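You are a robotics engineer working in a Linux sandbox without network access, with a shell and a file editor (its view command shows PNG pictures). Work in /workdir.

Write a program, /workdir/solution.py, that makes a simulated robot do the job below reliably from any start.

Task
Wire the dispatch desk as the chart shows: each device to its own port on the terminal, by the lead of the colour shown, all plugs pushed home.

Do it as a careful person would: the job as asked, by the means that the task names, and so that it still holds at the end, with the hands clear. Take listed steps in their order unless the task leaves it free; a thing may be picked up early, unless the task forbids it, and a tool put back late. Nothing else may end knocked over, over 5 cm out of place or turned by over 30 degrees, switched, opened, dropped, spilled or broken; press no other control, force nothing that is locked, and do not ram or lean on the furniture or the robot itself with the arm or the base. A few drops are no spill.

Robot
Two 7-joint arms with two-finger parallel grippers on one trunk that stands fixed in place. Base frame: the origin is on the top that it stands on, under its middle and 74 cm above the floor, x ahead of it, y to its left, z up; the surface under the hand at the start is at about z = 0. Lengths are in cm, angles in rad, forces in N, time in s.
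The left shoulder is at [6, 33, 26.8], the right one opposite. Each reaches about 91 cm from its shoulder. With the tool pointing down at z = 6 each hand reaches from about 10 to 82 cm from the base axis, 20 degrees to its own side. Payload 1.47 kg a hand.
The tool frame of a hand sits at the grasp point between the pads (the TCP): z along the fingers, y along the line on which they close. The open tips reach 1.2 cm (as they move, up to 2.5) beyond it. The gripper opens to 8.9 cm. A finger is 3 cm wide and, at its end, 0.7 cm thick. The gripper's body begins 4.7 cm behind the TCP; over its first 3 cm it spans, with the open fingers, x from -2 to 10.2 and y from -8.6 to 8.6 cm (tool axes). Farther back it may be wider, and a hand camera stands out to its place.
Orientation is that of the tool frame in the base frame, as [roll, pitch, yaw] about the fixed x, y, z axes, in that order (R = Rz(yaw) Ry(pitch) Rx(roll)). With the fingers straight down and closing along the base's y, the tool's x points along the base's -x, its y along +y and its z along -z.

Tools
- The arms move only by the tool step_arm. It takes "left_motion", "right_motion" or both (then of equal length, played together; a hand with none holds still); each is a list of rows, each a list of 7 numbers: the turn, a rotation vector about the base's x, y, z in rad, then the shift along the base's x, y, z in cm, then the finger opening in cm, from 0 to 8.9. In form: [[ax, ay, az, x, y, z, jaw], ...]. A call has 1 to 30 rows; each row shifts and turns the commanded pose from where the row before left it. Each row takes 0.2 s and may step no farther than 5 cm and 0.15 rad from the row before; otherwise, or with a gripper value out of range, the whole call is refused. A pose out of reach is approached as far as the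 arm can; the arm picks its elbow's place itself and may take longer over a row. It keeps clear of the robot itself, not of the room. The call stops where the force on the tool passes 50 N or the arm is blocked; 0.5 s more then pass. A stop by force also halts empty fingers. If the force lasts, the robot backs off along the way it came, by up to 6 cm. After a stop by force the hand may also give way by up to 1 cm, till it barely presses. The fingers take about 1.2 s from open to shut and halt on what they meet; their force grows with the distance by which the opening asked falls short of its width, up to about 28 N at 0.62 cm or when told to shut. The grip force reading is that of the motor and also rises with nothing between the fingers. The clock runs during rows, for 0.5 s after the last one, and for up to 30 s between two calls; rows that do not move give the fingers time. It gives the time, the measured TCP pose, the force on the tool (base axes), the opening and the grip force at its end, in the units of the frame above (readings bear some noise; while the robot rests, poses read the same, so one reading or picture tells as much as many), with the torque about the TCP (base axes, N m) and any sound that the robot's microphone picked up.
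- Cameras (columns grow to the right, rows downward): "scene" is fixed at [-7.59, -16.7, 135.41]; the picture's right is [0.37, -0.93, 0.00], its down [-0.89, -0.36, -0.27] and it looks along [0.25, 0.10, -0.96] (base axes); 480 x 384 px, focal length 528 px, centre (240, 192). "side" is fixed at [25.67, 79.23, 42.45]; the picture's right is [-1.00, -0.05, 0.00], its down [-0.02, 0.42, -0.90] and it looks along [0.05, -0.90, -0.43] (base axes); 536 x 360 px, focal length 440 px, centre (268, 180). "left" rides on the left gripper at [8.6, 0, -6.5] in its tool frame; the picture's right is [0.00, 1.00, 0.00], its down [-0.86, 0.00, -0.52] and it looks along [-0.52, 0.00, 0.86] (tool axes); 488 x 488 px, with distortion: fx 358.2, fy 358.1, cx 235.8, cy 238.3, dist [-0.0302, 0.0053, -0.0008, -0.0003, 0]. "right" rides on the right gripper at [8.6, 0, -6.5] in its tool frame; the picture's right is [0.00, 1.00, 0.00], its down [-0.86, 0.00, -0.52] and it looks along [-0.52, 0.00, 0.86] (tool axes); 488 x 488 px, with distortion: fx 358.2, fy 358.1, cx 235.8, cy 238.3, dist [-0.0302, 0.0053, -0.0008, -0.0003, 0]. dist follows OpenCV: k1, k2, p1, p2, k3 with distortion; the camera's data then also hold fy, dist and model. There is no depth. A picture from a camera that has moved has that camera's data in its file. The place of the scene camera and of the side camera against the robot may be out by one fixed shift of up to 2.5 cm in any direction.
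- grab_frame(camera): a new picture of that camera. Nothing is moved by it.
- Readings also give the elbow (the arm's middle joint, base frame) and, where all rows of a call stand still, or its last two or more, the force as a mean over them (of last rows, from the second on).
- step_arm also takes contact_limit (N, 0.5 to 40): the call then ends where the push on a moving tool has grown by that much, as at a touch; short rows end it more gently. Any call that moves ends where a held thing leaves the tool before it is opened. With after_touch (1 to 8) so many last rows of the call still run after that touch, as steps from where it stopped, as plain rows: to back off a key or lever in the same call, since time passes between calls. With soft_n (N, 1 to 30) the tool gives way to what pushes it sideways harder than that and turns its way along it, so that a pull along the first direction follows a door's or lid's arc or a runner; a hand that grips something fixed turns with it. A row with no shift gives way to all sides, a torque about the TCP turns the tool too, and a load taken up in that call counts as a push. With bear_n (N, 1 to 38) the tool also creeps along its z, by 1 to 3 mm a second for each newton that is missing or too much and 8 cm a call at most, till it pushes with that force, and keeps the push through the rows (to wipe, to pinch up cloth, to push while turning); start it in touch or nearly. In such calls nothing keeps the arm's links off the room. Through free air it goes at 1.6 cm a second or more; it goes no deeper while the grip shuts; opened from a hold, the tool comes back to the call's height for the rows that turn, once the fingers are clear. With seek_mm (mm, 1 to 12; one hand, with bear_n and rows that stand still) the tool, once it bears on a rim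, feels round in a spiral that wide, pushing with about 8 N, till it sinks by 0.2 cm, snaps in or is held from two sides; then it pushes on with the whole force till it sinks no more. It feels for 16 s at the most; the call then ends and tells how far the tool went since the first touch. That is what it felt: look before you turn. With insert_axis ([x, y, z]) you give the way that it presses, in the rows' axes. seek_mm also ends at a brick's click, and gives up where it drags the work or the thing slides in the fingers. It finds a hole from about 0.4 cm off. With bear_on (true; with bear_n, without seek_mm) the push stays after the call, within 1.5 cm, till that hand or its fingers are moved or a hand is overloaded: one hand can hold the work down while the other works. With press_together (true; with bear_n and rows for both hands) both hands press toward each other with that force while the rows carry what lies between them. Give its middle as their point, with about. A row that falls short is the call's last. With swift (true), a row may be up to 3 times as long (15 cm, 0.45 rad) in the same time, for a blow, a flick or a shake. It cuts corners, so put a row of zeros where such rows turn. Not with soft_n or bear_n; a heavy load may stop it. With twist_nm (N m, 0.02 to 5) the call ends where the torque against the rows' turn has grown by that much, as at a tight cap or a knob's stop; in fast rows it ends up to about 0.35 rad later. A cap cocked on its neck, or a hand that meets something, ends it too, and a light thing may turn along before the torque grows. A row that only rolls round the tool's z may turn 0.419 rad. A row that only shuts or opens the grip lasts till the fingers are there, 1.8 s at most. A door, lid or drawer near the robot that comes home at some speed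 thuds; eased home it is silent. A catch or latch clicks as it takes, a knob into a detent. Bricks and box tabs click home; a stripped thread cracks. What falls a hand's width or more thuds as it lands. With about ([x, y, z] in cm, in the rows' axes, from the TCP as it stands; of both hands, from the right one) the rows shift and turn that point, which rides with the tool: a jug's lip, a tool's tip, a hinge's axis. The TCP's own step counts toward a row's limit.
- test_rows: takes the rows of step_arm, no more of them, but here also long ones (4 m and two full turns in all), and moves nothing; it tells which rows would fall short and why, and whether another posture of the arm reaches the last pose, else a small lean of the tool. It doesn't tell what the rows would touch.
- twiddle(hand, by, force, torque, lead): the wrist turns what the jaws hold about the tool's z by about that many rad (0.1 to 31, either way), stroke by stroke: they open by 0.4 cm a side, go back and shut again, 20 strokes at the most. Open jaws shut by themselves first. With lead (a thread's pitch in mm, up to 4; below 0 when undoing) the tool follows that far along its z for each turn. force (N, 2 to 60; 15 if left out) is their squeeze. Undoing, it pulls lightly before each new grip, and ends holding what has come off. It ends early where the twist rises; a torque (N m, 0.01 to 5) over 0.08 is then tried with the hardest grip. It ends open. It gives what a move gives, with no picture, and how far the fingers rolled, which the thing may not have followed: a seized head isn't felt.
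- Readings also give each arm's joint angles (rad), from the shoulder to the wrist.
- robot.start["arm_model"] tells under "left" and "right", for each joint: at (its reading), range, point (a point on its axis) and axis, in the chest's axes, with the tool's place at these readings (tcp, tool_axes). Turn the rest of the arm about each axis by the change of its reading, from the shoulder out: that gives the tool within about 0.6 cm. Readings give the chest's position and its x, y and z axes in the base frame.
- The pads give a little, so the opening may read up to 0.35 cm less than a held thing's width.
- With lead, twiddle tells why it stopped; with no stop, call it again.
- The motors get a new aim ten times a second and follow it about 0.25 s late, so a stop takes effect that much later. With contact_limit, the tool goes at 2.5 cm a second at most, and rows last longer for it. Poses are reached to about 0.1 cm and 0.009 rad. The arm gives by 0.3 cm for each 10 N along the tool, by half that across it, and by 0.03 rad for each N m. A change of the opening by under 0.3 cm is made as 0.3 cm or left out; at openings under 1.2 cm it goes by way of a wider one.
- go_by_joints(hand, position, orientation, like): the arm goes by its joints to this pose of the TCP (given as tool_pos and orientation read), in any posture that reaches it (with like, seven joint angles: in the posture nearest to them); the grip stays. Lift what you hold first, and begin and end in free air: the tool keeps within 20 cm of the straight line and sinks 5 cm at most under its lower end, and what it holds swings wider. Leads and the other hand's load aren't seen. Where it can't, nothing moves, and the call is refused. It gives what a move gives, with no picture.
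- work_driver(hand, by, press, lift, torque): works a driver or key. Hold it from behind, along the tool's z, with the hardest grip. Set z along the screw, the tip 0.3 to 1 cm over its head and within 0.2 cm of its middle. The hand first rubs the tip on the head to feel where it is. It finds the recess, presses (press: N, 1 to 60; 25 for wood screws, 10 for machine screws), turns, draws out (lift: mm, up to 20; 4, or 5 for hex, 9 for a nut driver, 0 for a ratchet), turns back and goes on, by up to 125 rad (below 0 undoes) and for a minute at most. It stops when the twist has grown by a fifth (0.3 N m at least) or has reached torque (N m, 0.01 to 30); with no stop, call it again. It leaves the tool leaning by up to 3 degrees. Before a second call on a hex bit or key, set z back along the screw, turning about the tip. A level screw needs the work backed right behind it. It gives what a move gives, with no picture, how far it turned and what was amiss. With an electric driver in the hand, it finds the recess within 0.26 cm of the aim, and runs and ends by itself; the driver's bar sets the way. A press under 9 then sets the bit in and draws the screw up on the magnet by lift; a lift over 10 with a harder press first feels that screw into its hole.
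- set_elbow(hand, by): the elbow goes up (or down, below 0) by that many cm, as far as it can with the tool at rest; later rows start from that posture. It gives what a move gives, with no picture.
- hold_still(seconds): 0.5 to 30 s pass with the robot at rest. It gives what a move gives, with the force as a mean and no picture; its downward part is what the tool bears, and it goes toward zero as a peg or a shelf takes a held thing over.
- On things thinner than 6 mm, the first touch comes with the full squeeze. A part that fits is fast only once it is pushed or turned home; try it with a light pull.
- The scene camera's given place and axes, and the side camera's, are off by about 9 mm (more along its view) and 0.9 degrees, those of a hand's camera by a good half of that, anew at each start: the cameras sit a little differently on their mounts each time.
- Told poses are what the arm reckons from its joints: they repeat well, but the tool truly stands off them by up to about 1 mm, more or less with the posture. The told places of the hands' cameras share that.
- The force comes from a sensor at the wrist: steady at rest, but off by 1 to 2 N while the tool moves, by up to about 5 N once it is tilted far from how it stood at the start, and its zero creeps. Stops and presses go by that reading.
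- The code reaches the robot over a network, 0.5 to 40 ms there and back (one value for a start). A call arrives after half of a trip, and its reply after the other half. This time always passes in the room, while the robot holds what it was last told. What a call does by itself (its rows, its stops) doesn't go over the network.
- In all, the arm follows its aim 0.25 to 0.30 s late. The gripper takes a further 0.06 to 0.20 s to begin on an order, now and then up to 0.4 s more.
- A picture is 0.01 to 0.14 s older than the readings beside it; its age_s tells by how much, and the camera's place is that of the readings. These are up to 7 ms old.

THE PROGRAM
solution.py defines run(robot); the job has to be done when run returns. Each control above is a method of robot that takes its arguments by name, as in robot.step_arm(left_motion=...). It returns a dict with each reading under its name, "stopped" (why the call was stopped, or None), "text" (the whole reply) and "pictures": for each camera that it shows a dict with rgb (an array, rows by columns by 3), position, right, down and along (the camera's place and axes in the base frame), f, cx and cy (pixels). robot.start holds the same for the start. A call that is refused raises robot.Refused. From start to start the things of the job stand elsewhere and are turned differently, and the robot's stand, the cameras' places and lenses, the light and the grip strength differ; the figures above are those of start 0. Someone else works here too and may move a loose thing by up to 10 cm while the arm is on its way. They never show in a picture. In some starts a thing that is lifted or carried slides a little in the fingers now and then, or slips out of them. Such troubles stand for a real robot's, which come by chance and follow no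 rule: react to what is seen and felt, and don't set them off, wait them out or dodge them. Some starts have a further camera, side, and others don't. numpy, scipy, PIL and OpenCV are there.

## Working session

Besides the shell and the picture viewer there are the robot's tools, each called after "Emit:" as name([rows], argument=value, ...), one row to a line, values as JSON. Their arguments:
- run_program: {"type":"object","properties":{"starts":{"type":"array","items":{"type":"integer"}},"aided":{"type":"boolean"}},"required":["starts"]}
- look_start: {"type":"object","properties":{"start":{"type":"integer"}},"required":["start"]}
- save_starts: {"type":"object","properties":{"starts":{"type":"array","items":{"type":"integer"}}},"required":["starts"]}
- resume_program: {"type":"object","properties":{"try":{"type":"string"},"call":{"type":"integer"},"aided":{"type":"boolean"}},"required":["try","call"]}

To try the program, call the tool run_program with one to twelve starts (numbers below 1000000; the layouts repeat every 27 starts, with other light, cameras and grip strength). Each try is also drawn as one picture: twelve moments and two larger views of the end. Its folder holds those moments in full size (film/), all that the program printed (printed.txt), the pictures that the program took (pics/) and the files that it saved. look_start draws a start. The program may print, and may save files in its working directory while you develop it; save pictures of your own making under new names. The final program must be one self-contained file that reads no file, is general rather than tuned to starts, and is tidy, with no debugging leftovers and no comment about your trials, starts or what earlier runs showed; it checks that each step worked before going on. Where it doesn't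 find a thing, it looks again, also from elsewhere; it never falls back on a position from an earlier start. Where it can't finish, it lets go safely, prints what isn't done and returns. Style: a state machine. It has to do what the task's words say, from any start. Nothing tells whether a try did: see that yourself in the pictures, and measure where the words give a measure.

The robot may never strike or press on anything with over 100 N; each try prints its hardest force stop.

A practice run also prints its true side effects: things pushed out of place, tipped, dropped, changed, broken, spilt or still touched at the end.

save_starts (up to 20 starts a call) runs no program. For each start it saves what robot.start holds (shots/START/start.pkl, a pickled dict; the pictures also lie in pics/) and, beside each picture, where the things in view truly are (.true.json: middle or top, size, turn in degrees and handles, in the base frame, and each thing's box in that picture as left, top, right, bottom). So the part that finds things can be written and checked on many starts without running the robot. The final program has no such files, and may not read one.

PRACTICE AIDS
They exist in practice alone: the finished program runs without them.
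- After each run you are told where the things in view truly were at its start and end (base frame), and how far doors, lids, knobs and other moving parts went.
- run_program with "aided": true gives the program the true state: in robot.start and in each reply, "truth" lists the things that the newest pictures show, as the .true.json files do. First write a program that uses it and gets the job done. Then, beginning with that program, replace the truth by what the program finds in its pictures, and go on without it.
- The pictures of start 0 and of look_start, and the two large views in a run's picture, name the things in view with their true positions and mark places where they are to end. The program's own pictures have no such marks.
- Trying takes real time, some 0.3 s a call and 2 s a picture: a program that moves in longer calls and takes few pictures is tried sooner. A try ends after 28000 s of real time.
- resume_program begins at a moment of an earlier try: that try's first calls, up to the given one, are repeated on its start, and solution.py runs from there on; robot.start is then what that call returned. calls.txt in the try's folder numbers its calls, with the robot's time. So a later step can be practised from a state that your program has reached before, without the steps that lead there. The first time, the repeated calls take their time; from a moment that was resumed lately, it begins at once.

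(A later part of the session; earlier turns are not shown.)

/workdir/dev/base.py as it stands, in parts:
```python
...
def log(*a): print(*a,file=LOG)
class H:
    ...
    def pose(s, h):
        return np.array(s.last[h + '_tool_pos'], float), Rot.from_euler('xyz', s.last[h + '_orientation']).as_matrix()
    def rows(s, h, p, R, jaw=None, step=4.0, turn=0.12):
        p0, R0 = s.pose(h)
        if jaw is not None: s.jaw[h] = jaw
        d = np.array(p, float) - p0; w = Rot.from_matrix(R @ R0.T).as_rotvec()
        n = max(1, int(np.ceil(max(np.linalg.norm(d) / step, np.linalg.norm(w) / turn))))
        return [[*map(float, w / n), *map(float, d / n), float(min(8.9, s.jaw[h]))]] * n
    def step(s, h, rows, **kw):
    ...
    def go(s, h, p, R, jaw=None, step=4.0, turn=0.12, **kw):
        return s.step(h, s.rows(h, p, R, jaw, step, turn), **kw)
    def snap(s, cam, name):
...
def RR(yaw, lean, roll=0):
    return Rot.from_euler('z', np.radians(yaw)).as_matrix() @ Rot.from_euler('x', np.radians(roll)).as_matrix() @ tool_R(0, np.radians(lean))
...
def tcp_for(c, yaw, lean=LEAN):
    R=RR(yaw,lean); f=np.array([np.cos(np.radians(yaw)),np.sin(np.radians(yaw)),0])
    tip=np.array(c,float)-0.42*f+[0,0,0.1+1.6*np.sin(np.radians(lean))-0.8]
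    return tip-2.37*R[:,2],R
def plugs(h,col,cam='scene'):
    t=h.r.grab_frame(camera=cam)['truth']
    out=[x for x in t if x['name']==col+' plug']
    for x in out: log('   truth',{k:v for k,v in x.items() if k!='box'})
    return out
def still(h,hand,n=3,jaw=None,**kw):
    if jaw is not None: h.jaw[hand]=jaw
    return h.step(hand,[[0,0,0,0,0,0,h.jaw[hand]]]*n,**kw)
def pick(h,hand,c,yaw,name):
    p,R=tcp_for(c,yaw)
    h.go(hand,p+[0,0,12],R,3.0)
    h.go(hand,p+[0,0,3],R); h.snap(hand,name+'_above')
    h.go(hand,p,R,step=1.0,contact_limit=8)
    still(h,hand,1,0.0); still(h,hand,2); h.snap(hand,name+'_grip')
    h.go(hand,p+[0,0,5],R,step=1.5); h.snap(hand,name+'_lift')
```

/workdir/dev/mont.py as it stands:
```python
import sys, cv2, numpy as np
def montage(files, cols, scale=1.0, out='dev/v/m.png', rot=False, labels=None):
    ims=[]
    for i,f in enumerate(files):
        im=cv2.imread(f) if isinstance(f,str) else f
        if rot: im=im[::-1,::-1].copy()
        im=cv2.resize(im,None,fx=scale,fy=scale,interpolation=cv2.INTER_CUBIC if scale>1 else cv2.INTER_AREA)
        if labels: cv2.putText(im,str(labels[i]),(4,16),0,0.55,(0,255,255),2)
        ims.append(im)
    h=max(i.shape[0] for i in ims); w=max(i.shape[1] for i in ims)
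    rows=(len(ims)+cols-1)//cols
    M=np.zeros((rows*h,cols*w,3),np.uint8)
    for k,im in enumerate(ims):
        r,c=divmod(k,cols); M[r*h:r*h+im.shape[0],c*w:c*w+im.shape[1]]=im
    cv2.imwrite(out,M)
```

```bash
cd /workdir; cut -c1-230 runs/005_start0/log.txt | grep -v ^snap | sed 's/ real [0-9.]*//; s/ stop=None//'
```

```text
[2.8] right pos [30.1, -39.94, 30.04] ori [-3.141, 0.002, 3.141] F [-0.2, -0.3, 0.1] T [0.05, -0.03, 0.0] w 8.88 g 0.0
[5.3] left pos [27.96, 30.02, 25.01] ori [3.138, 0.003, -2.445] F [0.1, 0.1, -0.2] T [-0.01, 0.01, 0.01] w 8.88 g 0.1
[7.3] left pos [22.67, 33.55, 14.78] ori [-3.14, 0.211, -1.639] F [-0.1, 0.0, 0.0] T [0.0, -0.01, 0.0] w 2.97 g 0.0
[8.9] left pos [22.69, 33.42, 5.76] ori [-3.138, 0.202, -1.639] F [-0.2, 0.2, 0.1] T [-0.03, -0.03, 0.01] w 2.97 g 0.0
[10.3] left pos [22.75, 33.41, 4.3] ori [3.138, 0.209, -1.641] F [0.0, 0.2, 0.0] T [-0.04, 0.0, 0.01] w 2.97 g 0.0
     ['left hand out of reach, approached as far as the arm can: row 3 (row 3: joint 4 at its end (1 is at the shoulder); short by 0.8 cm and 0.0 rad)']
[11.5] left pos [22.75, 33.4, 4.3] ori [3.138, 0.209, -1.641] F [0.0, 0.1, 0.1] T [-0.02, -0.01, 0.01] w 0.0 g 22.7
[12.5] left pos [22.75, 33.4, 4.3] ori [3.138, 0.209, -1.641] F [0.0, 0.2, 0.3] T [-0.04, 0.01, 0.01] w 0.0 g 22.5
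[13.7] left pos [22.71, 33.6, 7.75] ori [3.14, 0.209, -1.641] F [0.1, 0.2, -0.2] T [-0.03, 0.02, 0.01] w 0.0 g 22.8
[17.5] left pos [26.97, 9.9, 9.02] ori [3.138, 0.211, 3.141] F [0.1, 0.0, 0.1] T [-0.01, 0.02, 0.0] w 0.0 g 22.5
   truth {'name': 'yellow plug', 'centre': [22.7, 34.6, 0.8], 'size': [1.7, 1.6, 5.3], 'yaw': -4.0, 'tilt': 90, 'foot_top_z': [0.0, 1.6]}
   truth {'name': 'yellow plug', 'centre': [20.2, -4.6, 0.8], 'size': [1.7, 1.6, 5.3], 'yaw': 176.0, 'tilt': 90, 'foot_top_z': [0.0, 1.6]}
[20.8] left pos [30.1, -9.12, 8.95] ori [3.14, 0.211, -3.14] F [0.2, 0.1, -0.1] T [-0.02, 0.02, 0.0] w 0.0 g 22.6
   truth {'name': 'yellow plug', 'centre': [22.7, 34.6, 0.8], 'size': [1.7, 1.6, 5.3], 'yaw': -4.0, 'tilt': 90, 'foot_top_z': [0.0, 1.6]}
   truth {'name': 'yellow plug', 'centre': [20.2, -4.6, 0.8], 'size': [1.7, 1.6, 5.3], 'yaw': 176.0, 'tilt': 90, 'foot_top_z': [0.0, 1.6]}
[21.9] left pos [31.69, -9.23, 7.3] ori [3.14, 0.211, -3.138] F [-0.1, 0.0, -0.4] T [0.0, -0.04, 0.0] w 0.0 g 22.9
[23.2] left pos [34.69, -9.2, 5.3] ori [-3.133, 0.204, 3.137] F [-0.2, 0.0, -0.2] T [-0.01, -0.03, 0.01] w 0.0 g 22.6
[24.0] left pos [34.66, -9.22, 5.4] ori [3.138, 0.211, 3.141] F [-0.2, 0.2, -0.2] T [-0.04, -0.03, 0.0] w 0.0 g 23.4
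[25.2] left pos [34.84, -9.26, 5.42] ori [3.138, 0.209, 3.141] F [0.0, 0.3, -0.2] T [-0.05, -0.01, 0.0] w 0.0 g 23.2
[26.4] left pos [35.06, -9.28, 5.4] ori [3.138, 0.209, 3.141] F [0.0, 0.4, -0.1] T [-0.07, -0.01, 0.0] w 0.0 g 22.5
[27.5] left pos [35.26, -9.19, 5.41] ori [3.138, 0.209, 3.141] F [-0.1, 0.2, -0.3] T [-0.03, -0.02, 0.0] w 0.0 g 22.9
[28.7] left pos [35.43, -9.27, 5.43] ori [3.138, 0.209, 3.141] F [-0.3, 0.2, -0.2] T [-0.03, -0.05, 0.0] w 0.0 g 22.7
[29.9] left pos [35.64, -9.29, 5.4] ori [3.138, 0.209, 3.141] F [0.0, 0.4, -0.2] T [-0.05, -0.01, 0.0] w 0.0 g 22.7
[31.0] left pos [35.85, -9.19, 5.42] ori [3.138, 0.209, 3.141] F [0.1, 0.3, -0.2] T [-0.05, 0.0, 0.0] w 0.0 g 22.7
[32.2] left pos [36.02, -9.25, 5.41] ori [3.138, 0.209, 3.141] F [0.0, 0.3, -0.2] T [-0.05, 0.0, 0.0] w 0.0 g 23.0
[33.4] left pos [36.25, -9.3, 5.4] ori [3.138, 0.209, 3.141] F [0.0, 0.2, -0.4] T [-0.03, -0.01, 0.0] w 0.0 g 22.4
[34.5] left pos [36.44, -9.21, 5.4] ori [3.138, 0.209, 3.141] F [-0.2, 0.3, -0.3] T [-0.05, -0.03, 0.0] w 0.0 g 23.1
[35.7] left pos [36.6, -9.29, 5.4] ori [3.138, 0.209, 3.141] F [-0.2, 0.1, -0.3] T [-0.03, -0.03, 0.0] w 0.0 g 22.7
[36.9] left pos [36.8, -9.21, 5.4] ori [3.138, 0.209, 3.141] F [-0.1, 0.3, -0.3] T [-0.06, -0.03, -0.01] w 0.0 g 22.3
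[38.0] left pos [37.05, -9.24, 5.4] ori [3.138, 0.209, 3.141] F [-0.1, 0.3, -0.1] T [-0.04, -0.01, 0.0] w 0.0 g 22.6
[39.4] left pos [37.03, -9.24, 5.39] ori [3.138, 0.209, 3.141] F [-1.1, 0.5, -0.3] T [-0.03, -0.01, -0.01] w 2.61 g 0.0
[41.2] left pos [36.59, -9.25, 13.38] ori [3.14, 0.209, 3.141] F [0.0, 0.1, -0.4] T [-0.03, -0.01, 0.0] w 2.61 g 0.1
[43.7] left pos [29.96, 20.02, 24.96] ori [-3.14, 0.007, -3.14] F [-0.1, 0.0, -0.7] T [0.01, -0.01, 0.01] w 2.61 g 0.0
   truth {'name': 'yellow plug', 'centre': [22.7, 34.6, 0.8], 'size': [1.7, 1.6, 5.3], 'yaw': -4.0, 'tilt': 90, 'foot_top_z': [0.0, 1.6]}
   truth {'name': 'yellow plug', 'centre': [20.2, -4.6, 0.8], 'size': [1.7, 1.6, 5.3], 'yaw': 176.0, 'tilt': 90, 'foot_top_z': [0.0, 1.6]}
[47.3] right pos [27.28, 11.94, 22.71] ori [3.105, 0.021, -2.62] F [0.6, -20.1, 3.5] T [1.78, -0.01, -0.74] w 8.88 g 0.1
     ['right hand out of reach, approached as far as the arm can: row 15 (row 15: the arm would meet the other arm; short by 3.8 cm and 0.035 rad)']
[48.6] right pos [27.28, 12.04, 22.67] ori [3.097, 0.024, -2.618] F [0.2, -20.8, 3.7] T [1.86, -0.07, -0.76] w 3.0 g 0.1
     ['right hand out of reach, approached as far as the arm can: row 1 (row 1: the arm would meet the other arm; short by 2.5 cm and 0.105 rad)']
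[49.4] right pos [27.28, 12.05, 22.67] ori [3.097, 0.024, -2.618] F [0.2, -20.7, 3.8] T [1.86, -0.07, -0.75] w 3.0 g 0.0
     ['right hand out of reach, approached as far as the arm can: row 1 (row 1: the arm would meet the other arm; short by 3.1 cm and 0.105 rad)']
[50.2] right pos [27.28, 12.05, 22.67] ori [3.096, 0.026, -2.618] F [0.0, -20.8, 3.8] T [1.87, -0.1, -0.74] w 3.0 g 0.1
     ['right hand out of reach, approached as far as the arm can: row 1 (row 1: the arm would meet the other arm; short by 1.0 cm and 0.035 rad)']
[51.6] right pos [27.3, 12.07, 22.64] ori [3.1, 0.028, -2.625] F [-0.1, -21.2, 4.2] T [1.92, -0.16, -0.76] w 0.0 g 22.4
[52.5] right pos [27.29, 12.09, 22.68] ori [3.095, 0.023, -2.622] F [-0.2, -21.5, 4.0] T [1.95, -0.17, -0.75] w 0.0 g 22.8
[53.3] right pos [27.29, 12.09, 22.68] ori [3.095, 0.023, -2.622] F [-0.3, -21.5, 4.1] T [1.95, -0.17, -0.75] w 0.0 g 23.0
     ['right hand out of reach, approached as far as the arm can: row 1 (row 1: the arm would meet the other arm; short by 1.5 cm and 0.052 rad)']
[57.9] right pos [25.64, -24.48, 8.73] ori [-3.091, 0.181, -3.105] F [-0.2, 0.0, -0.2] T [0.0, -0.04, 0.0] w 0.0 g 22.8
[60.3] right pos [31.66, -39.47, 7.39] ori [3.138, 0.211, 3.138] F [-0.2, -0.3, 0.1] T [0.05, -0.03, 0.01] w 0.0 g 22.7
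[62.5] right pos [34.68, -39.54, 5.41] ori [-3.138, 0.215, 3.14] F [-0.2, 0.1, 0.2] T [-0.02, -0.02, 0.0] w 0.0 g 22.2
[63.2] right pos [34.69, -39.54, 5.41] ori [3.14, 0.202, 3.138] F [-0.3, -0.1, 0.1] T [0.01, -0.03, 0.01] w 0.0 g 22.9
[64.4] right pos [34.84, -39.55, 5.41] ori [3.142, 0.202, 3.14] F [-0.3, 0.1, -0.1] T [-0.02, -0.05, 0.0] w 0.0 g 23.3
[65.6] right pos [35.08, -39.52, 5.38] ori [3.142, 0.202, 3.14] F [0.0, -0.2, 0.1] T [0.03, 0.01, 0.01] w 0.0 g 22.4
[66.8] right pos [35.3, -39.46, 5.39] ori [3.142, 0.202, 3.14] F [-0.1, -0.1, -0.1] T [0.02, -0.01, 0.01] w 0.0 g 22.9
[67.9] right pos [35.47, -39.52, 5.42] ori [3.142, 0.202, 3.14] F [-0.4, -0.1, 0.1] T [0.01, -0.05, 0.01] w 0.0 g 22.8
[69.1] right pos [35.69, -39.55, 5.36] ori [3.142, 0.202, 3.14] F [0.0, 0.1, 0.1] T [-0.02, 0.0, 0.0] w 0.0 g 22.6
[70.2] right pos [35.86, -39.45, 5.38] ori [3.142, 0.202, 3.14] F [-0.4, 0.3, 0.0] T [-0.04, -0.05, 0.0] w 0.0 g 22.8
[71.4] right pos [36.04, -39.52, 5.39] ori [3.142, 0.202, 3.14] F [-0.1, 0.0, 0.0] T [0.01, -0.01, 0.01] w 0.0 g 22.8
[72.6] right pos [36.29, -39.52, 5.36] ori [3.142, 0.202, 3.14] F [0.0, 0.2, 0.0] T [-0.03, 0.0, 0.0] w 0.0 g 23.2
[73.8] right pos [36.51, -39.51, 5.37] ori [3.142, 0.202, 3.14] F [-0.5, 0.0, -0.2] T [0.0, -0.08, 0.0] w 0.0 g 23.0
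[74.9] right pos [36.6, -39.5, 5.38] ori [3.142, 0.202, 3.14] F [-0.4, 0.1, -0.2] T [0.0, -0.07, 0.0] w 0.0 g 22.9
[76.1] right pos [36.89, -39.52, 5.38] ori [3.142, 0.202, 3.14] F [-0.4, -0.1, 0.1] T [0.02, -0.05, 0.01] w 0.0 g 22.5
[77.2] right pos [37.09, -39.44, 5.36] ori [3.142, 0.202, 3.14] F [-0.3, -0.1, -0.1] T [0.02, -0.05, 0.01] w 0.0 g 22.4
[78.5] right pos [37.04, -39.45, 5.35] ori [3.142, 0.201, 3.14] F [-2.3, -0.6, 0.3] T [-0.05, 0.02, 0.02] w 2.55 g 0.1
[80.2] right pos [36.6, -39.51, 13.39] ori [3.142, 0.204, 3.14] F [0.0, -0.1, 0.0] T [0.01, 0.0, 0.0] w 2.61 g 0.1
[81.9] right pos [29.99, -39.95, 29.97] ori [-3.142, 0.002, -3.138] F [0.5, -0.4, -0.5] T [0.06, 0.06, -0.01] w 2.61 g 0.0
   truth {'name': 'yellow plug', 'centre': [22.7, 34.6, 0.8], 'size': [1.7, 1.6, 5.3], 'yaw': -4.0, 'tilt': 90, 'foot_top_z': [0.0, 1.6]}
   truth {'name': 'yellow plug', 'centre': [20.2, -4.6, 0.8], 'size': [1.7, 1.6, 5.3], 'yaw': 176.0, 'tilt': 90, 'foot_top_z': [0.0, 1.6]}
```

```bash
cd /workdir; cat >> dev/base.py <<'E'

NOSE=dict(yellow=1.3,white=1.0,red=.9,green=.9,blue=.9)
def park(h,hand):
    sg=1 if hand=='left' else -1
    p,R=h.pose(hand)
    if p[2]<20: h.go(hand,[min(p[0],32),p[1],25],R)
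    h.go(hand,[30,sg*33,30],RR(sg*30,0),8.9)
    h.go(hand,[20,sg*58,30],RR(sg*60,0),8.9)
def pick_true(h,hand,col,which,name):
    t=plugs(h,col); t=which(t); yaw=(t['yaw']+90+180)%360-180
    c=np.array(t['centre'])+(1-NOSE[col])/2*np.array([np.cos(np.radians(yaw)),np.sin(np.radians(yaw)),0]); c[2]=0.8
    sg=1 if hand=='left' else -1
    h.go(hand,[30,sg*30,25],RR(sg*45,0))
    h.go(hand,[c[0],c[1],22],RR(yaw,0))
    pick(h,hand,c,yaw,name)
def insert(h,hand,y,nose,name,dy=0,dz=0,fmax=32):
    c=np.array([39-1.5-nose-0.4,y+dy,3.4+dz]); p,R=tcp_for(c,0)
    h.go(hand,p+[-3,0,2],R,step=2); h.go(hand,p,R,step=1); h.go(hand,p,R); h.snap(hand,name+'_pre')
    for k in range(int((nose+1.5)/0.2)):
        r=h.step(hand,[[0,0,0,0.2,0,0,0]]+[[0,0,0,0,0,0,0]]*1)
        if abs(r[hand+'_ft_force'][0])>fmax: break
    h.snap(hand,name+'_in')
def release(h,hand,name):
    p,R=h.pose(hand); h.go(hand,p,R)
    still(h,hand,1,2.4); h.snap(hand,name+'_open')
    p,R=h.pose(hand); h.go(hand,p+[-1,0,8],R,step=1.5); h.snap(hand,name+'_done')
E
cat dev/base.py > solution.py; cat >> solution.py <<'E'

def run(robot):
    h = H(robot)
    park(h,'left'); park(h,'right')
    pick_true(h,'right','yellow',lambda t:min(t,key=lambda q:q['centre'][1]),'y1')
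    p,R=tcp_for([27,-38,6],-60); h.go('right',p,R,step=2,turn=0.1); plugs(h,'yellow'); h.snap('side','s1')
    p,R=tcp_for([31,-39.5,6],0); h.go('right',p,R,step=2,turn=0.1); plugs(h,'yellow')
    insert(h,'right',-39.5,1.3,'y1'); release(h,'right','y1')
    park(h,'right'); h.snap('side','s2')
    pick_true(h,'left','yellow',lambda t:max(t,key=lambda q:q['centre'][1]),'y2')
    p,R=tcp_for([29,-9.2,7],0); h.go('left',p,R,step=2,turn=0.1)
    insert(h,'left',-9.22,1.3,'y2'); release(h,'left','y2')
    park(h,'left'); plugs(h,'yellow'); h.snap('side','s3')
    pick_true(h,'left','green',lambda t:max(t,key=lambda q:q['centre'][1]),'g1')
    p,R=tcp_for([26,20,6],60); h.go('left',p,R,step=2,turn=0.1); plugs(h,'green')
    p,R=tcp_for([31,17,6],0); h.go('left',p,R,step=2,turn=0.1); plugs(h,'green')
    insert(h,'left',17,0.9,'g1'); release(h,'left','g1')
    park(h,'left'); h.snap('side','s4')
    pick_true(h,'right','green',lambda t:min(t,key=lambda q:q['centre'][1]),'g2')
    p,R=tcp_for([29,5.2,7],0); h.go('right',p,R,step=2,turn=0.1)
    insert(h,'right',5.2,0.9,'g2'); release(h,'right','g2')
    park(h,'right'); plugs(h,'green'); h.snap('side','s5')
E
cat > dev/lg.sh <<'E'
grep -v ^snap $1 | sed 's/ real [0-9.]*//; s/ stop=None//; s/ ori \[[^]]*\]//; s/, / /g; s/ pos / /; s/.name.: //; s/.size.: \[[^]]*\]//' | cut -c1-${2:-200}
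E
```

```text
(no output)
```

Emit:
run_program(starts=[0], aided=true)

```text
start 0: the program ran to its end; ended at 188 s after 169 calls; force stops 0; side effects: none; picture: runs/006_start0/film.png
truly, at the start (base frame, cm): blue lead middle [33.5, -5.5, 0.5]; blue plug middle [35.4, 17.7, 0.8], turned -6.0 degrees; blue plug middle [30.3, -28.5, 0.8], turned 171.0 degrees; green lead middle [17.1, -25.1, 0.3]; green plug middle [14.7, -7.3, 0.8], turned 8.0 degrees; green plug middle [19.5, -42.9, 0.8], turned -172.0 degrees; red lead middle [34.5, 8.3, 0.3]; red plug middle [32.4, 26.0, 0.8], turned 6.0 degrees; red plug middle [36.4, -9.5, 0.8], turned -175.0 degrees; white lead middle [32.3, -16.5, 0.3]; white plug middle [31.5, 2.5, 0.8], turned -6.0 degrees; white plug middle [32.6, -35.4, 0.8], turned 170.0 degrees; yellow lead middle [21.5, 15.0, 0.3]; yellow plug middle [22.7, 34.6, 0.8], turned -4.0 degrees; yellow plug middle [20.2, -4.6, 0.8], turned 176.0 degrees; wiring chart middle [64.2, -3.5, 13.3], turned -92.0 degrees
truly, at the end (base frame, cm): blue lead middle [33.5, -5.5, 0.5]; blue plug middle [35.4, 17.7, 0.8], turned -6.0 degrees; blue plug middle [30.3, -28.5, 0.8], turned 171.0 degrees; green lead middle [28.1, 12.0, 1.7]; green plug middle [37.4, 17.0, 3.4], turned -90.0 degrees; green plug middle [37.4, 5.2, 3.4], turned -90.0 degrees; red lead middle [34.5, 8.3, 0.3]; red plug middle [32.4, 26.0, 0.8], turned 6.0 degrees; red plug middle [36.4, -9.5, 0.8], turned -175.0 degrees; white lead middle [32.3, -16.5, 0.3]; white plug middle [31.5, 2.5, 0.8], turned -6.0 degrees; white plug middle [32.6, -35.4, 0.8], turned 170.0 degrees; yellow lead middle [31.6, -24.4, 2.3]; yellow plug middle [37.7, -9.2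, 3.4], turned -90.0 degrees; yellow plug middle [37.7, -39.5, 3.4], turned -90.0 degrees
```

```bash
cd /workdir; sh dev/lg.sh runs/006_start0/log.txt | sed 's/ T \[[^]]*\]//'
```

```text
[1.8] left [29.98 33.03 29.96] F [0.0 0.0 0.0] w 8.88 g 0.1
[3.9] left [19.94 58.08 30.1] F [0.3 0.1 -0.1] w 8.88 g 0.1
[5.5] right [29.96 -33.01 29.95] F [0.0 0.0 0.1] w 8.88 g 0.1
[8.2] right [20.06 -58.03 30.09] F [-0.1 0.3 0.1] w 8.88 g 0.0
   truth {'yellow plug' 'centre': [22.7 34.6 0.8]  'yaw': -4.0 'tilt': 90 'foot_top_z': [0.0 1.6]}
   truth {'yellow plug' 'centre': [20.2 -4.6 0.8]  'yaw': 176.0 'tilt': 90 'foot_top_z': [0.0 1.6]}
[10.6] right [29.96 -29.9 24.94] F [-0.3 -0.1 0.2] w 8.88 g 0.0
[13.5] right [20.23 -4.61 22.02] F [-0.2 0.0 0.2] w 8.88 g 0.0
[15.1] right [20.27 -3.52 14.71] F [0.1 0.2 0.1] w 2.97 g 0.1
[16.2] right [20.23 -3.63 5.78] F [-0.3 -0.4 0.1] w 2.97 g 0.0
[18.1] right [20.31 -3.57 2.77] F [0.1 0.1 0.0] w 2.97 g 0.1
[19.5] right [20.33 -3.56 2.79] F [0.2 0.3 0.7] w 1.68 g 27.5
[20.4] right [20.32 -3.56 2.79] F [0.3 0.5 0.6] w 1.68 g 27.7
[22.6] right [20.26 -3.38 7.7] F [0.1 -0.1 -0.5] w 1.68 g 27.8
[26.9] right [26.48 -37.25 7.89] F [0.2 0.1 -0.3] w 1.71 g 28.0
   truth {'yellow plug' 'centre': [22.7 -0.2 0.8]  'yaw': 1.0 'tilt': 90 'foot_top_z': [0.0 1.6]}
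   truth {'yellow plug' 'centre': [27.0 -38.2 5.9]  'yaw': -150.0 'tilt': 90 'foot_top_z': [5.1 6.7]}
[29.7] right [30.14 -39.43 7.94] F [-0.3 -0.2 -0.3] w 1.71 g 27.5
   truth {'yellow plug' 'centre': [22.2 -6.8 0.8]  'yaw': -3.0 'tilt': 90 'foot_top_z': [0.0 1.6]}
   truth {'yellow plug' 'centre': [31.2 -39.4 5.9]  'yaw': -90.0 'tilt': 90 'foot_top_z': [5.1 6.8]}
[30.5] right [31.94 -39.43 7.31] F [0.2 0.2 -0.3] w 1.71 g 28.0
[31.8] right [34.83 -39.63 5.35] F [-0.2 0.0 -0.1] w 1.71 g 28.0
[32.6] right [34.92 -39.46 5.36] F [-0.1 -0.4 -0.2] w 1.71 g 28.4
[33.6] right [35.15 -39.48 5.35] F [-0.2 -0.1 -0.3] w 1.71 g 28.2
[34.6] right [35.36 -39.52 5.35] F [-0.1 -0.1 -0.4] w 1.71 g 27.8
[35.5] right [35.51 -39.46 5.38] F [-1.3 0.9 0.0] w 1.71 g 27.7
[36.5] right [35.62 -39.45 5.38] F [-4.1 0.2 1.1] w 1.71 g 27.9
[37.5] right [35.84 -39.45 5.36] F [-3.6 0.1 1.0] w 1.71 g 27.9
[38.4] right [35.93 -39.45 5.39] F [-6.6 -0.3 2.1] w 1.71 g 27.8
[39.4] right [36.05 -39.45 5.4] F [-9.7 0.0 3.6] w 1.71 g 27.9
[40.4] right [36.14 -39.46 5.4] F [-12.9 -1.8 4.6] w 1.71 g 27.9
[41.3] right [36.34 -39.44 5.38] F [-11.2 -1.6 3.8] w 1.71 g 28.0
[42.3] right [36.57 -39.43 5.4] F [-11.9 -1.0 4.2] w 1.71 g 27.8
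     ['heard: snap']
[43.3] right [36.58 -39.43 5.4] F [-17.2 -2.6 5.8] w 1.71 g 27.5
[44.2] right [36.59 -39.43 5.4] F [-23.7 -3.7 8.2] w 1.68 g 27.4
[45.2] right [36.62 -39.43 5.37] F [-28.9 -4.2 9.8] w 1.68 g 27.4
[46.0] right [36.62 -39.43 5.37] F [-28.8 -4.3 9.8] w 1.68 g 28.0
[48.0] right [36.62 -39.44 5.38] F [-0.3 0.0 -0.1] w 2.4 g 0.1
[49.8] right [36.48 -39.48 13.43] F [0.2 -0.1 -0.3] w 2.4 g 0.0
[51.2] right [32.01 -39.49 24.93] F [0.3 0.2 -0.1] w 2.4 g 0.0
[52.8] right [30.01 -32.95 30.0] F [0.1 -0.2 -0.1] w 8.88 g 0.1
[54.7] right [19.94 -58.12 29.93] F [0.4 0.1 0.0] w 8.88 g 0.1
   truth {'yellow plug' 'centre': [22.2 -8.2 0.8]  'yaw': 2.0 'tilt': 90 'foot_top_z': [0.0 1.6]}
   truth {'yellow plug' 'centre': [37.7 -39.5 3.4]  'yaw': -90.0 'tilt': 90 'foot_top_z': [2.6 4.2]}
[57.1] left [29.98 30.0 24.96] F [0.0 0.4 -0.2] w 8.88 g 0.1
[59.8] left [22.13 -8.35 21.97] F [-0.2 0.4 -0.2] w 8.88 g 0.1
[61.3] left [22.33 -9.25 14.74] F [-0.3 0.4 0.1] w 3.03 g 0.1
[63.3] left [22.24 -9.17 5.82] F [-0.1 0.5 0.0] w 3.03 g 0.2
[65.2] left [22.3 -9.33 2.76] F [-0.5 1.4 2.9] w 3.0 g 0.1
[66.6] left [22.37 -9.37 2.8] F [0.5 0.7 3.3] w 1.68 g 28.0
[67.6] left [22.36 -9.37 2.8] F [0.3 0.6 3.4] w 1.68 g 28.4
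[69.0] left [22.13 -9.15 7.65] F [-0.1 0.3 -0.5] w 1.68 g 28.3
[73.8] left [28.04 -9.18 9.01] F [0.1 -0.2 -0.5] w 1.71 g 28.4
[75.0] left [31.89 -9.18 7.33] F [0.3 0.2 -0.7] w 1.71 g 27.8
[76.4] left [34.82 -9.24 5.37] F [-0.2 0.4 -0.4] w 1.71 g 28.2
[77.2] left [34.92 -9.23 5.39] F [-0.2 0.3 -0.4] w 1.71 g 27.7
[78.2] left [35.17 -9.24 5.36] F [-0.5 0.1 -0.3] w 1.71 g 27.8
[79.1] left [35.36 -9.19 5.32] F [0.0 0.3 -0.4] w 1.71 g 27.9
[80.1] left [35.44 -9.28 5.35] F [-6.3 1.6 7.4] w 1.71 g 27.9
[81.1] left [35.55 -9.25 5.39] F [-4.4 1.7 2.0] w 1.71 g 27.3
[82.0] left [35.6 -9.23 5.42] F [-6.0 1.4 2.3] w 1.71 g 28.6
[83.0] left [35.9 -9.23 5.4] F [-5.0 1.4 2.4] w 1.71 g 28.0
[84.0] left [35.91 -9.23 5.4] F [-6.9 1.5 2.7] w 1.71 g 27.6
[84.9] left [35.95 -9.23 5.41] F [-9.4 3.4 3.9] w 1.71 g 27.9
[85.9] left [36.03 -9.23 5.4] F [-12.3 4.7 5.2] w 1.71 g 27.7
[86.9] left [36.07 -9.23 5.4] F [-14.5 5.9 7.4] w 1.71 g 27.9
[87.8] left [36.16 -9.23 5.41] F [-17.4 7.8 9.1] w 1.71 g 28.0
[88.8] left [36.17 -9.23 5.41] F [-20.1 8.1 10.0] w 1.71 g 27.7
[89.8] left [36.56 -9.24 5.38] F [-17.1 7.6 7.0] w 1.71 g 27.9
     ['heard: snap']
[90.6] left [36.56 -9.24 5.38] F [-17.2 7.5 7.2] w 1.71 g 28.3
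[92.0] left [36.57 -9.24 5.37] F [0.0 0.3 -0.2] w 2.4 g 0.1
[93.8] left [36.53 -9.23 13.38] F [0.1 0.9 0.0] w 2.4 g 0.0
[95.2] left [32.0 -9.24 24.88] F [-0.2 0.8 -0.3] w 2.4 g 0.0
[98.1] left [29.97 33.04 30.09] F [0.0 0.4 -0.3] w 8.88 g 0.1
[100.8] left [20.17 57.93 30.02] F [0.0 0.5 -0.4] w 8.88 g 0.1
   truth {'yellow plug' 'centre': [37.7 -9.2 3.4]  'yaw': -90.0 'tilt': 90 'foot_top_z': [2.6 4.2]}
   truth {'yellow plug' 'centre': [37.7 -39.5 3.4]  'yaw': -90.0 'tilt': 90 'foot_top_z': [2.6 4.2]}
   truth {'green plug' 'centre': [14.7 -7.3 0.8]  'yaw': 8.0 'tilt': 90 'foot_top_z': [0.0 1.6]}
   truth {'green plug' 'centre': [19.5 -42.9 0.8]  'yaw': -172.0 'tilt': 90 'foot_top_z': [0.0 1.6]}
[103.9] left [29.93 30.11 24.98] F [0.0 0.7 -0.5] w 8.88 g 0.1
[106.8] left [14.55 -7.3 22.01] F [0.2 0.6 -0.2] w 8.88 g 0.0
[108.6] left [14.86 -8.1 14.72] F [0.1 0.5 -0.1] w 3.0 g 0.1
[109.8] left [14.93 -8.18 5.74] F [0.1 0.8 -0.3] w 3.0 g 0.1
[111.5] left [14.72 -8.09 2.78] F [0.1 0.3 -0.1] w 3.0 g 0.1
[112.7] left [14.76 -8.23 2.79] F [-0.3 0.2 0.5] w 1.68 g 28.0
[113.7] left [14.76 -8.23 2.79] F [-0.2 0.2 0.6] w 1.68 g 28.1
[115.1] left [14.8 -8.04 7.83] F [-0.1 0.3 -0.4] w 1.68 g 28.0
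[118.7] left [25.6 19.23 7.93] F [0.0 0.5 -0.4] w 1.71 g 28.1
   truth {'green plug' 'centre': [26.0 20.0 5.9]  'yaw': -30.0 'tilt': 90 'foot_top_z': [5.1 6.7]}
   truth {'green plug' 'centre': [19.5 -14.3 0.8]  'yaw': 178.0 'tilt': 90 'foot_top_z': [0.0 1.6]}
[121.5] left [30.15 16.97 7.93] F [0.0 0.5 -0.4] w 1.71 g 27.8
   truth {'green plug' 'centre': [31.0 17.0 5.9]  'yaw': -90.0 'tilt': 90 'foot_top_z': [5.1 6.8]}
   truth {'green plug' 'centre': [19.4 -11.1 0.8]  'yaw': -177.0 'tilt': 90 'foot_top_z': [0.0 1.6]}
[122.5] left [32.32 17.06 7.33] F [-0.1 0.5 -0.5] w 1.71 g 27.7
[123.8] left [35.27 17.02 5.34] F [0.1 0.8 -0.2] w 1.71 g 27.8
[124.6] left [35.26 17.02 5.34] F [-0.1 0.7 -0.3] w 1.71 g 27.6
[125.6] left [35.46 16.95 5.33] F [-0.1 0.5 -0.4] w 1.71 g 28.0
[126.6] left [35.7 16.96 5.41] F [-0.8 -0.3 1.3] w 1.71 g 28.5
[127.5] left [35.73 17.0 5.42] F [-2.8 0.0 1.3] w 1.71 g 28.3
[128.5] left [35.86 16.99 5.41] F [-6.0 -0.1 3.2] w 1.71 g 28.0
[129.5] left [35.95 17.01 5.43] F [-11.5 2.2 12.3] w 1.71 g 28.1
[130.4] left [36.06 16.99 5.44] F [-12.2 1.1 8.0] w 1.71 g 27.7
[131.4] left [36.13 17.0 5.43] F [-16.0 -0.1 10.1] w 1.71 g 27.5
[132.4] left [36.38 17.0 5.42] F [-14.7 0.6 8.8] w 1.71 g 28.0
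[133.3] left [36.59 17.0 5.43] F [-13.9 0.3 7.6] w 1.71 g 28.5
     ['heard: snap']
[134.3] left [36.59 17.0 5.43] F [-19.5 1.3 11.1] w 1.71 g 27.2
[135.3] left [36.62 17.0 5.39] F [-23.1 -0.1 12.9] w 1.71 g 27.8
[136.1] left [36.63 17.0 5.38] F [-24.2 0.1 14.9] w 1.71 g 27.7
[138.1] left [36.63 17.0 5.39] F [-0.1 0.6 -0.2] w 2.4 g 0.0
[139.9] left [36.44 16.97 13.4] F [-0.1 0.8 0.2] w 2.4 g 0.1
[141.3] left [31.92 17.02 24.99] F [0.1 0.6 -0.1] w 2.4 g 0.1
[143.7] left [30.14 32.9 29.98] F [0.0 0.3 -0.2] w 8.88 g 0.1
[145.6] left [19.94 58.07 29.95] F [0.1 0.5 0.0] w 8.88 g 0.0
   truth {'green plug' 'centre': [37.4 17.0 3.4]  'yaw': -90.0 'tilt': 90 'foot_top_z': [2.6 4.2]}
   truth {'green plug' 'centre': [19.5 -9.6 0.8]  'yaw': 171.0 'tilt': 90 'foot_top_z': [0.0 1.6]}
[147.9] right [30.0 -29.92 24.99] F [0.2 0.0 0.2] w 8.88 g 0.1
[150.2] right [19.45 -9.7 22.01] F [0.1 0.2 -0.2] w 8.88 g 0.1
[151.7] right [19.66 -8.71 14.78] F [-0.2 0.7 -0.4] w 3.0 g 0.0
[152.9] right [19.67 -8.74 5.74] F [-0.4 0.4 0.5] w 3.0 g 0.1
[154.7] right [19.63 -8.77 2.78] F [-0.2 0.5 0.1] w 3.0 g 0.0
[156.1] right [19.63 -8.77 2.77] F [-0.1 0.5 0.2] w 1.68 g 27.5
[157.0] right [19.63 -8.77 2.77] F [-0.1 0.4 0.1] w 1.68 g 27.9
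[158.5] right [19.62 -8.76 7.8] F [0.4 0.3 0.0] w 1.68 g 28.1
[162.7] right [28.15 5.32 8.88] F [-0.4 0.1 -0.1] w 1.71 g 27.6
[163.9] right [32.33 5.18 7.28] F [-0.3 0.4 0.1] w 1.71 g 28.1
[165.2] right [35.21 5.2 5.43] F [-0.3 0.2 0.4] w 1.71 g 28.2
[166.0] right [35.3 5.2 5.35] F [-0.2 0.2 -0.2] w 1.71 g 27.6
[167.0] right [35.53 5.17 5.37] F [-0.5 0.2 0.0] w 1.71 g 27.9
[168.0] right [35.73 5.2 5.39] F [-1.1 0.3 1.5] w 1.71 g 28.2
[168.9] right [35.81 5.2 5.39] F [-2.2 1.6 0.3] w 1.71 g 27.5
[169.9] right [35.94 5.2 5.37] F [-4.4 0.6 1.4] w 1.71 g 27.6
[170.9] right [36.01 5.2 5.38] F [-6.6 -1.1 4.0] w 1.71 g 27.7
[171.8] right [36.08 5.21 5.38] F [-9.0 -1.4 5.0] w 1.71 g 27.9
[172.8] right [36.17 5.22 5.37] F [-12.0 -3.0 6.8] w 1.71 g 28.1
[173.8] right [36.5 5.21 5.39] F [-9.4 -1.8 5.6] w 1.71 g 28.1
     ['heard: snap']
[174.7] right [36.62 5.21 5.37] F [-10.6 -2.4 6.4] w 1.71 g 27.9
[175.7] right [36.62 5.22 5.37] F [-13.6 -4.0 7.9] w 1.71 g 28.1
[176.7] right [36.62 5.22 5.37] F [-17.5 -4.7 9.2] w 1.71 g 28.0
[177.5] right [36.63 5.22 5.37] F [-17.3 -4.7 9.3] w 1.71 g 28.1
[179.1] right [36.62 5.21 5.36] F [-0.5 0.6 0.1] w 2.4 g 0.1
[180.9] right [36.44 5.19 13.34] F [-0.3 0.8 -0.1] w 2.4 g 0.1
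[182.3] right [32.0 5.18 24.93] F [-0.3 0.7 0.2] w 2.4 g 0.1
[185.6] right [30.07 -32.99 30.06] F [-0.2 0.9 -0.2] w 8.88 g 0.0
[187.6] right [19.95 -57.97 29.96] F [-0.4 0.5 0.4] w 8.88 g 0.1
   truth {'green plug' 'centre': [37.4 17.0 3.4]  'yaw': -90.0 'tilt': 90 'foot_top_z': [2.6 4.2]}
   truth {'green plug' 'centre': [37.4 5.2 3.4]  'yaw': -90.0 'tilt': 90 'foot_top_z': [2.6 4.2]}
```

```bash
cd /workdir; python3 -c "
import sys; sys.path.insert(0,'dev')
from mont import *
d='runs/006_start0/'
n=['y1_above','y1_grip','y1_lift','y1_pre','y1_in','y1_done','g1_pre','g1_done','g2_above','g2_pre','g2_open','g2_done']
ims=[cv2.imread(d+k+'.png')[::-1,::-1][:400].copy() for k in n]
ims+=[cv2.imread(d+k+'.png')[:,24:512] for k in ('s1','s2','s4','s5')]
montage(ims,4,1.0,'dev/v/a.png',labels=n+['s1','s2','s4','s5'])
"
```

```text
(no output)
```

View /workdir/dev/v/a.png

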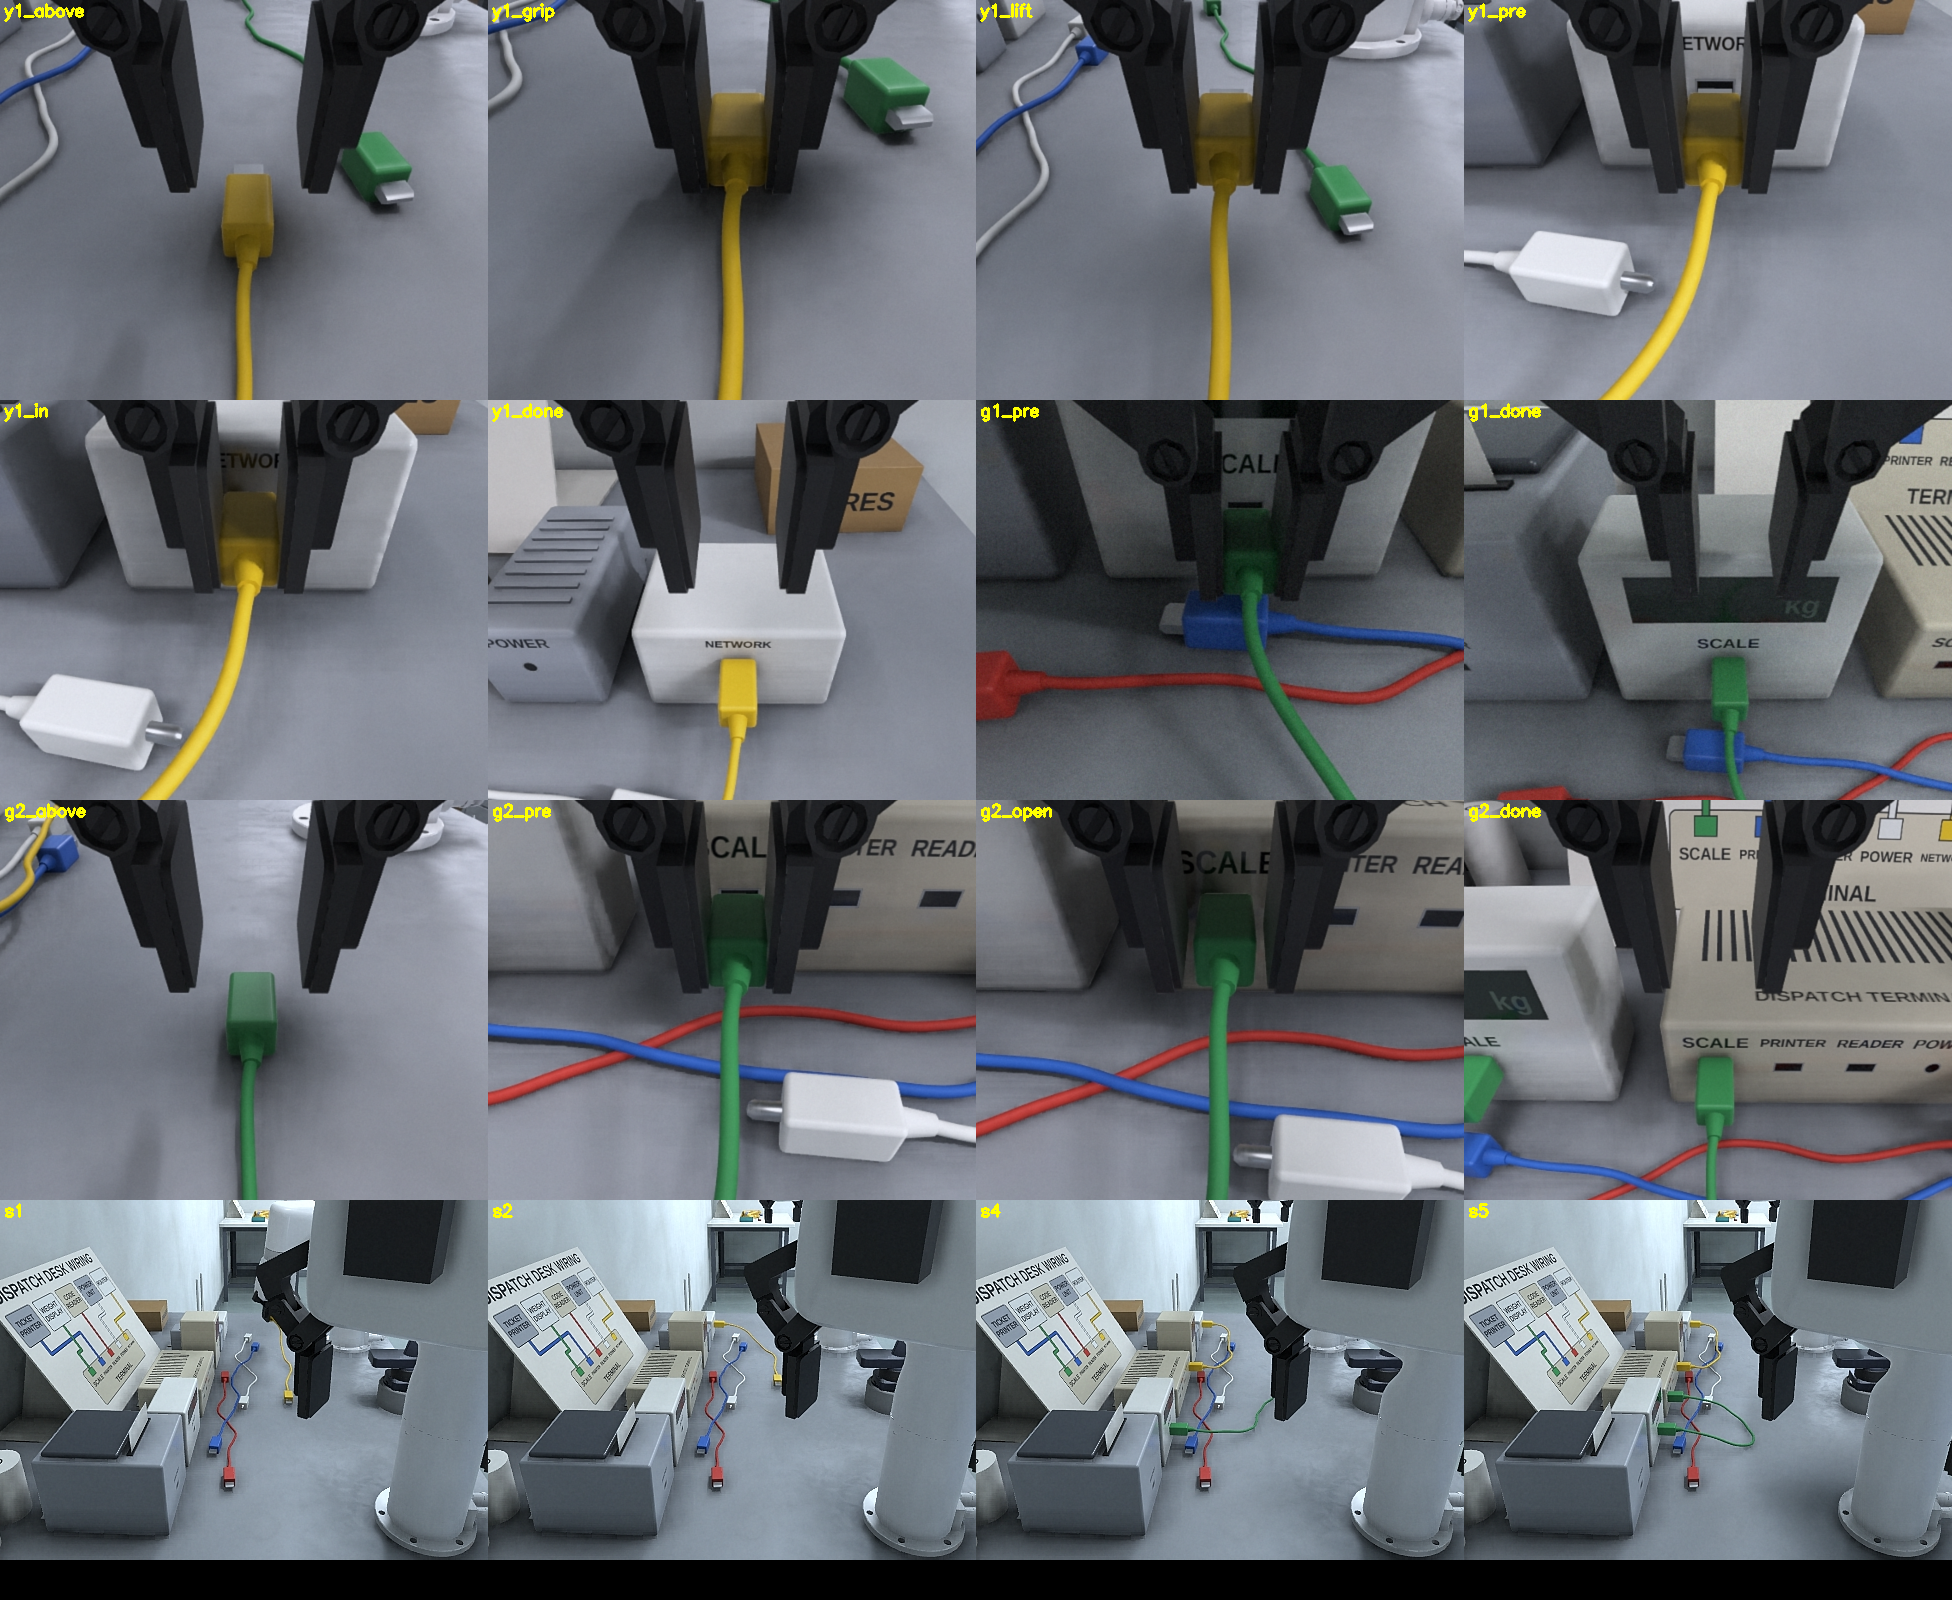

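```bash
cd /workdir; python3 - <<'E'
import re
t0=0;rows=[]
for l in open('runs/006_start0/log.txt'):
    m=re.match(r'\[([\d.]+)\].*real ([\d.]+)',l)
    if m: t=float(m[1]); rows.append((t,round(float(m[2])/max(t-t0,.01),1))); t0=t
print(rows[::4])
E
cat dev/base.py > solution.py; cat >> solution.py <<'E'

def rel(h,hand,r,col):
    p,R=h.pose(hand)
    for x in r['truth']:
        if x['name']==col+' plug' and np.linalg.norm(np.array(x['centre'])-p)<12:
            log('   rel',np.round(R.T@(np.array(x['centre'])-p),2),x['centre'],x['yaw'],x['tilt'],x['foot_top_z'])
def run(robot):
    h = H(robot); hand='left'
    h.go('right',[25,-45,30],RR(-30,0))
    h.go(hand,[18,-2,22],RR(60,0))
    pick(h,hand,[14.7,-7.25,0.8],98,'g1'); h.snap(hand,'a0'); rel(h,hand,still(h,hand,1),'green')
    p,R=tcp_for([26,20,6],60); rel(h,hand,h.go('left',p,R,step=4,turn=0.15),'green'); h.snap(hand,'a1')
    p,R=tcp_for([31,17,6],0); rel(h,hand,h.go('left',p,R,step=4,turn=0.15),'green'); h.snap(hand,'a2')
    p,R=tcp_for([32.5,17,3.4],0); rel(h,hand,h.go('left',p,R),'green'); h.snap(hand,'a3')
    for dy,dz in [(0,0.1),(0,-0.1),(0,0.18),(0,-0.18),(0.1,0),(0.18,0),(0,-0.26)]:
        p,R=tcp_for([39-2.4-0.3,17+dy,3.4+dz],0); h.go(hand,p,R); log('offset',dy,dz)
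        r=h.step(hand,[[0,0,0,0.15,0,0,0]]*5,contact_limit=6)
    p,R=tcp_for([39-2.4-0.2,17.2,3.4+0.3],0); h.go(hand,p,R); log('seek')
    r=h.step(hand,[[0,0,0,0,0,0,0]]*5,bear_n=25,seek_mm=5,insert_axis=[1,0,0]); h.snap(hand,'a4'); rel(h,hand,r,'green')
    r=h.step(hand,[[0,0,0,-0.1,0,0,0]]*10,contact_limit=4); log('pull')
    for k in range(5):
        r=h.step(hand,[[0,0,0,-0.2,0,0,0]]+[[0,0,0,0,0,0,0]]); rel(h,hand,r,'green')
    p,R=tcp_for([24,12,7],70); rel(h,hand,h.go('left',p,R),'green'); h.snap(hand,'a5')
    still(h,hand,2,4); h.snap(hand,'a6'); rel(h,hand,still(h,hand,1),'green')
E
```

```text
[(1.8, 2.1), (10.6, 1.9), (18.1, 1.7), (26.9, 4.7), (32.6, 4.0), (36.5, 4.0), (40.4, 3.2), (44.2, 3.1), (49.8, 1.8), (57.1, 1.8), (65.2, 1.5), (73.8, 4.5), (78.2, 4.3), (82.0, 3.0), (85.9, 3.1), (89.8, 3.6), (95.2, 1.5), (106.8, 1.2), (112.7, 1.7), (121.5, 3.9), (125.6, 2.4), (129.5, 2.8), (133.3, 3.6), (138.1, 1.6), (145.6, 1.7), (152.9, 1.3), (158.5, 3.3), (166.0, 4.7), (169.9, 5.0), (173.8, 5.4), (177.5, 4.4), (185.6, 2.2)]
```

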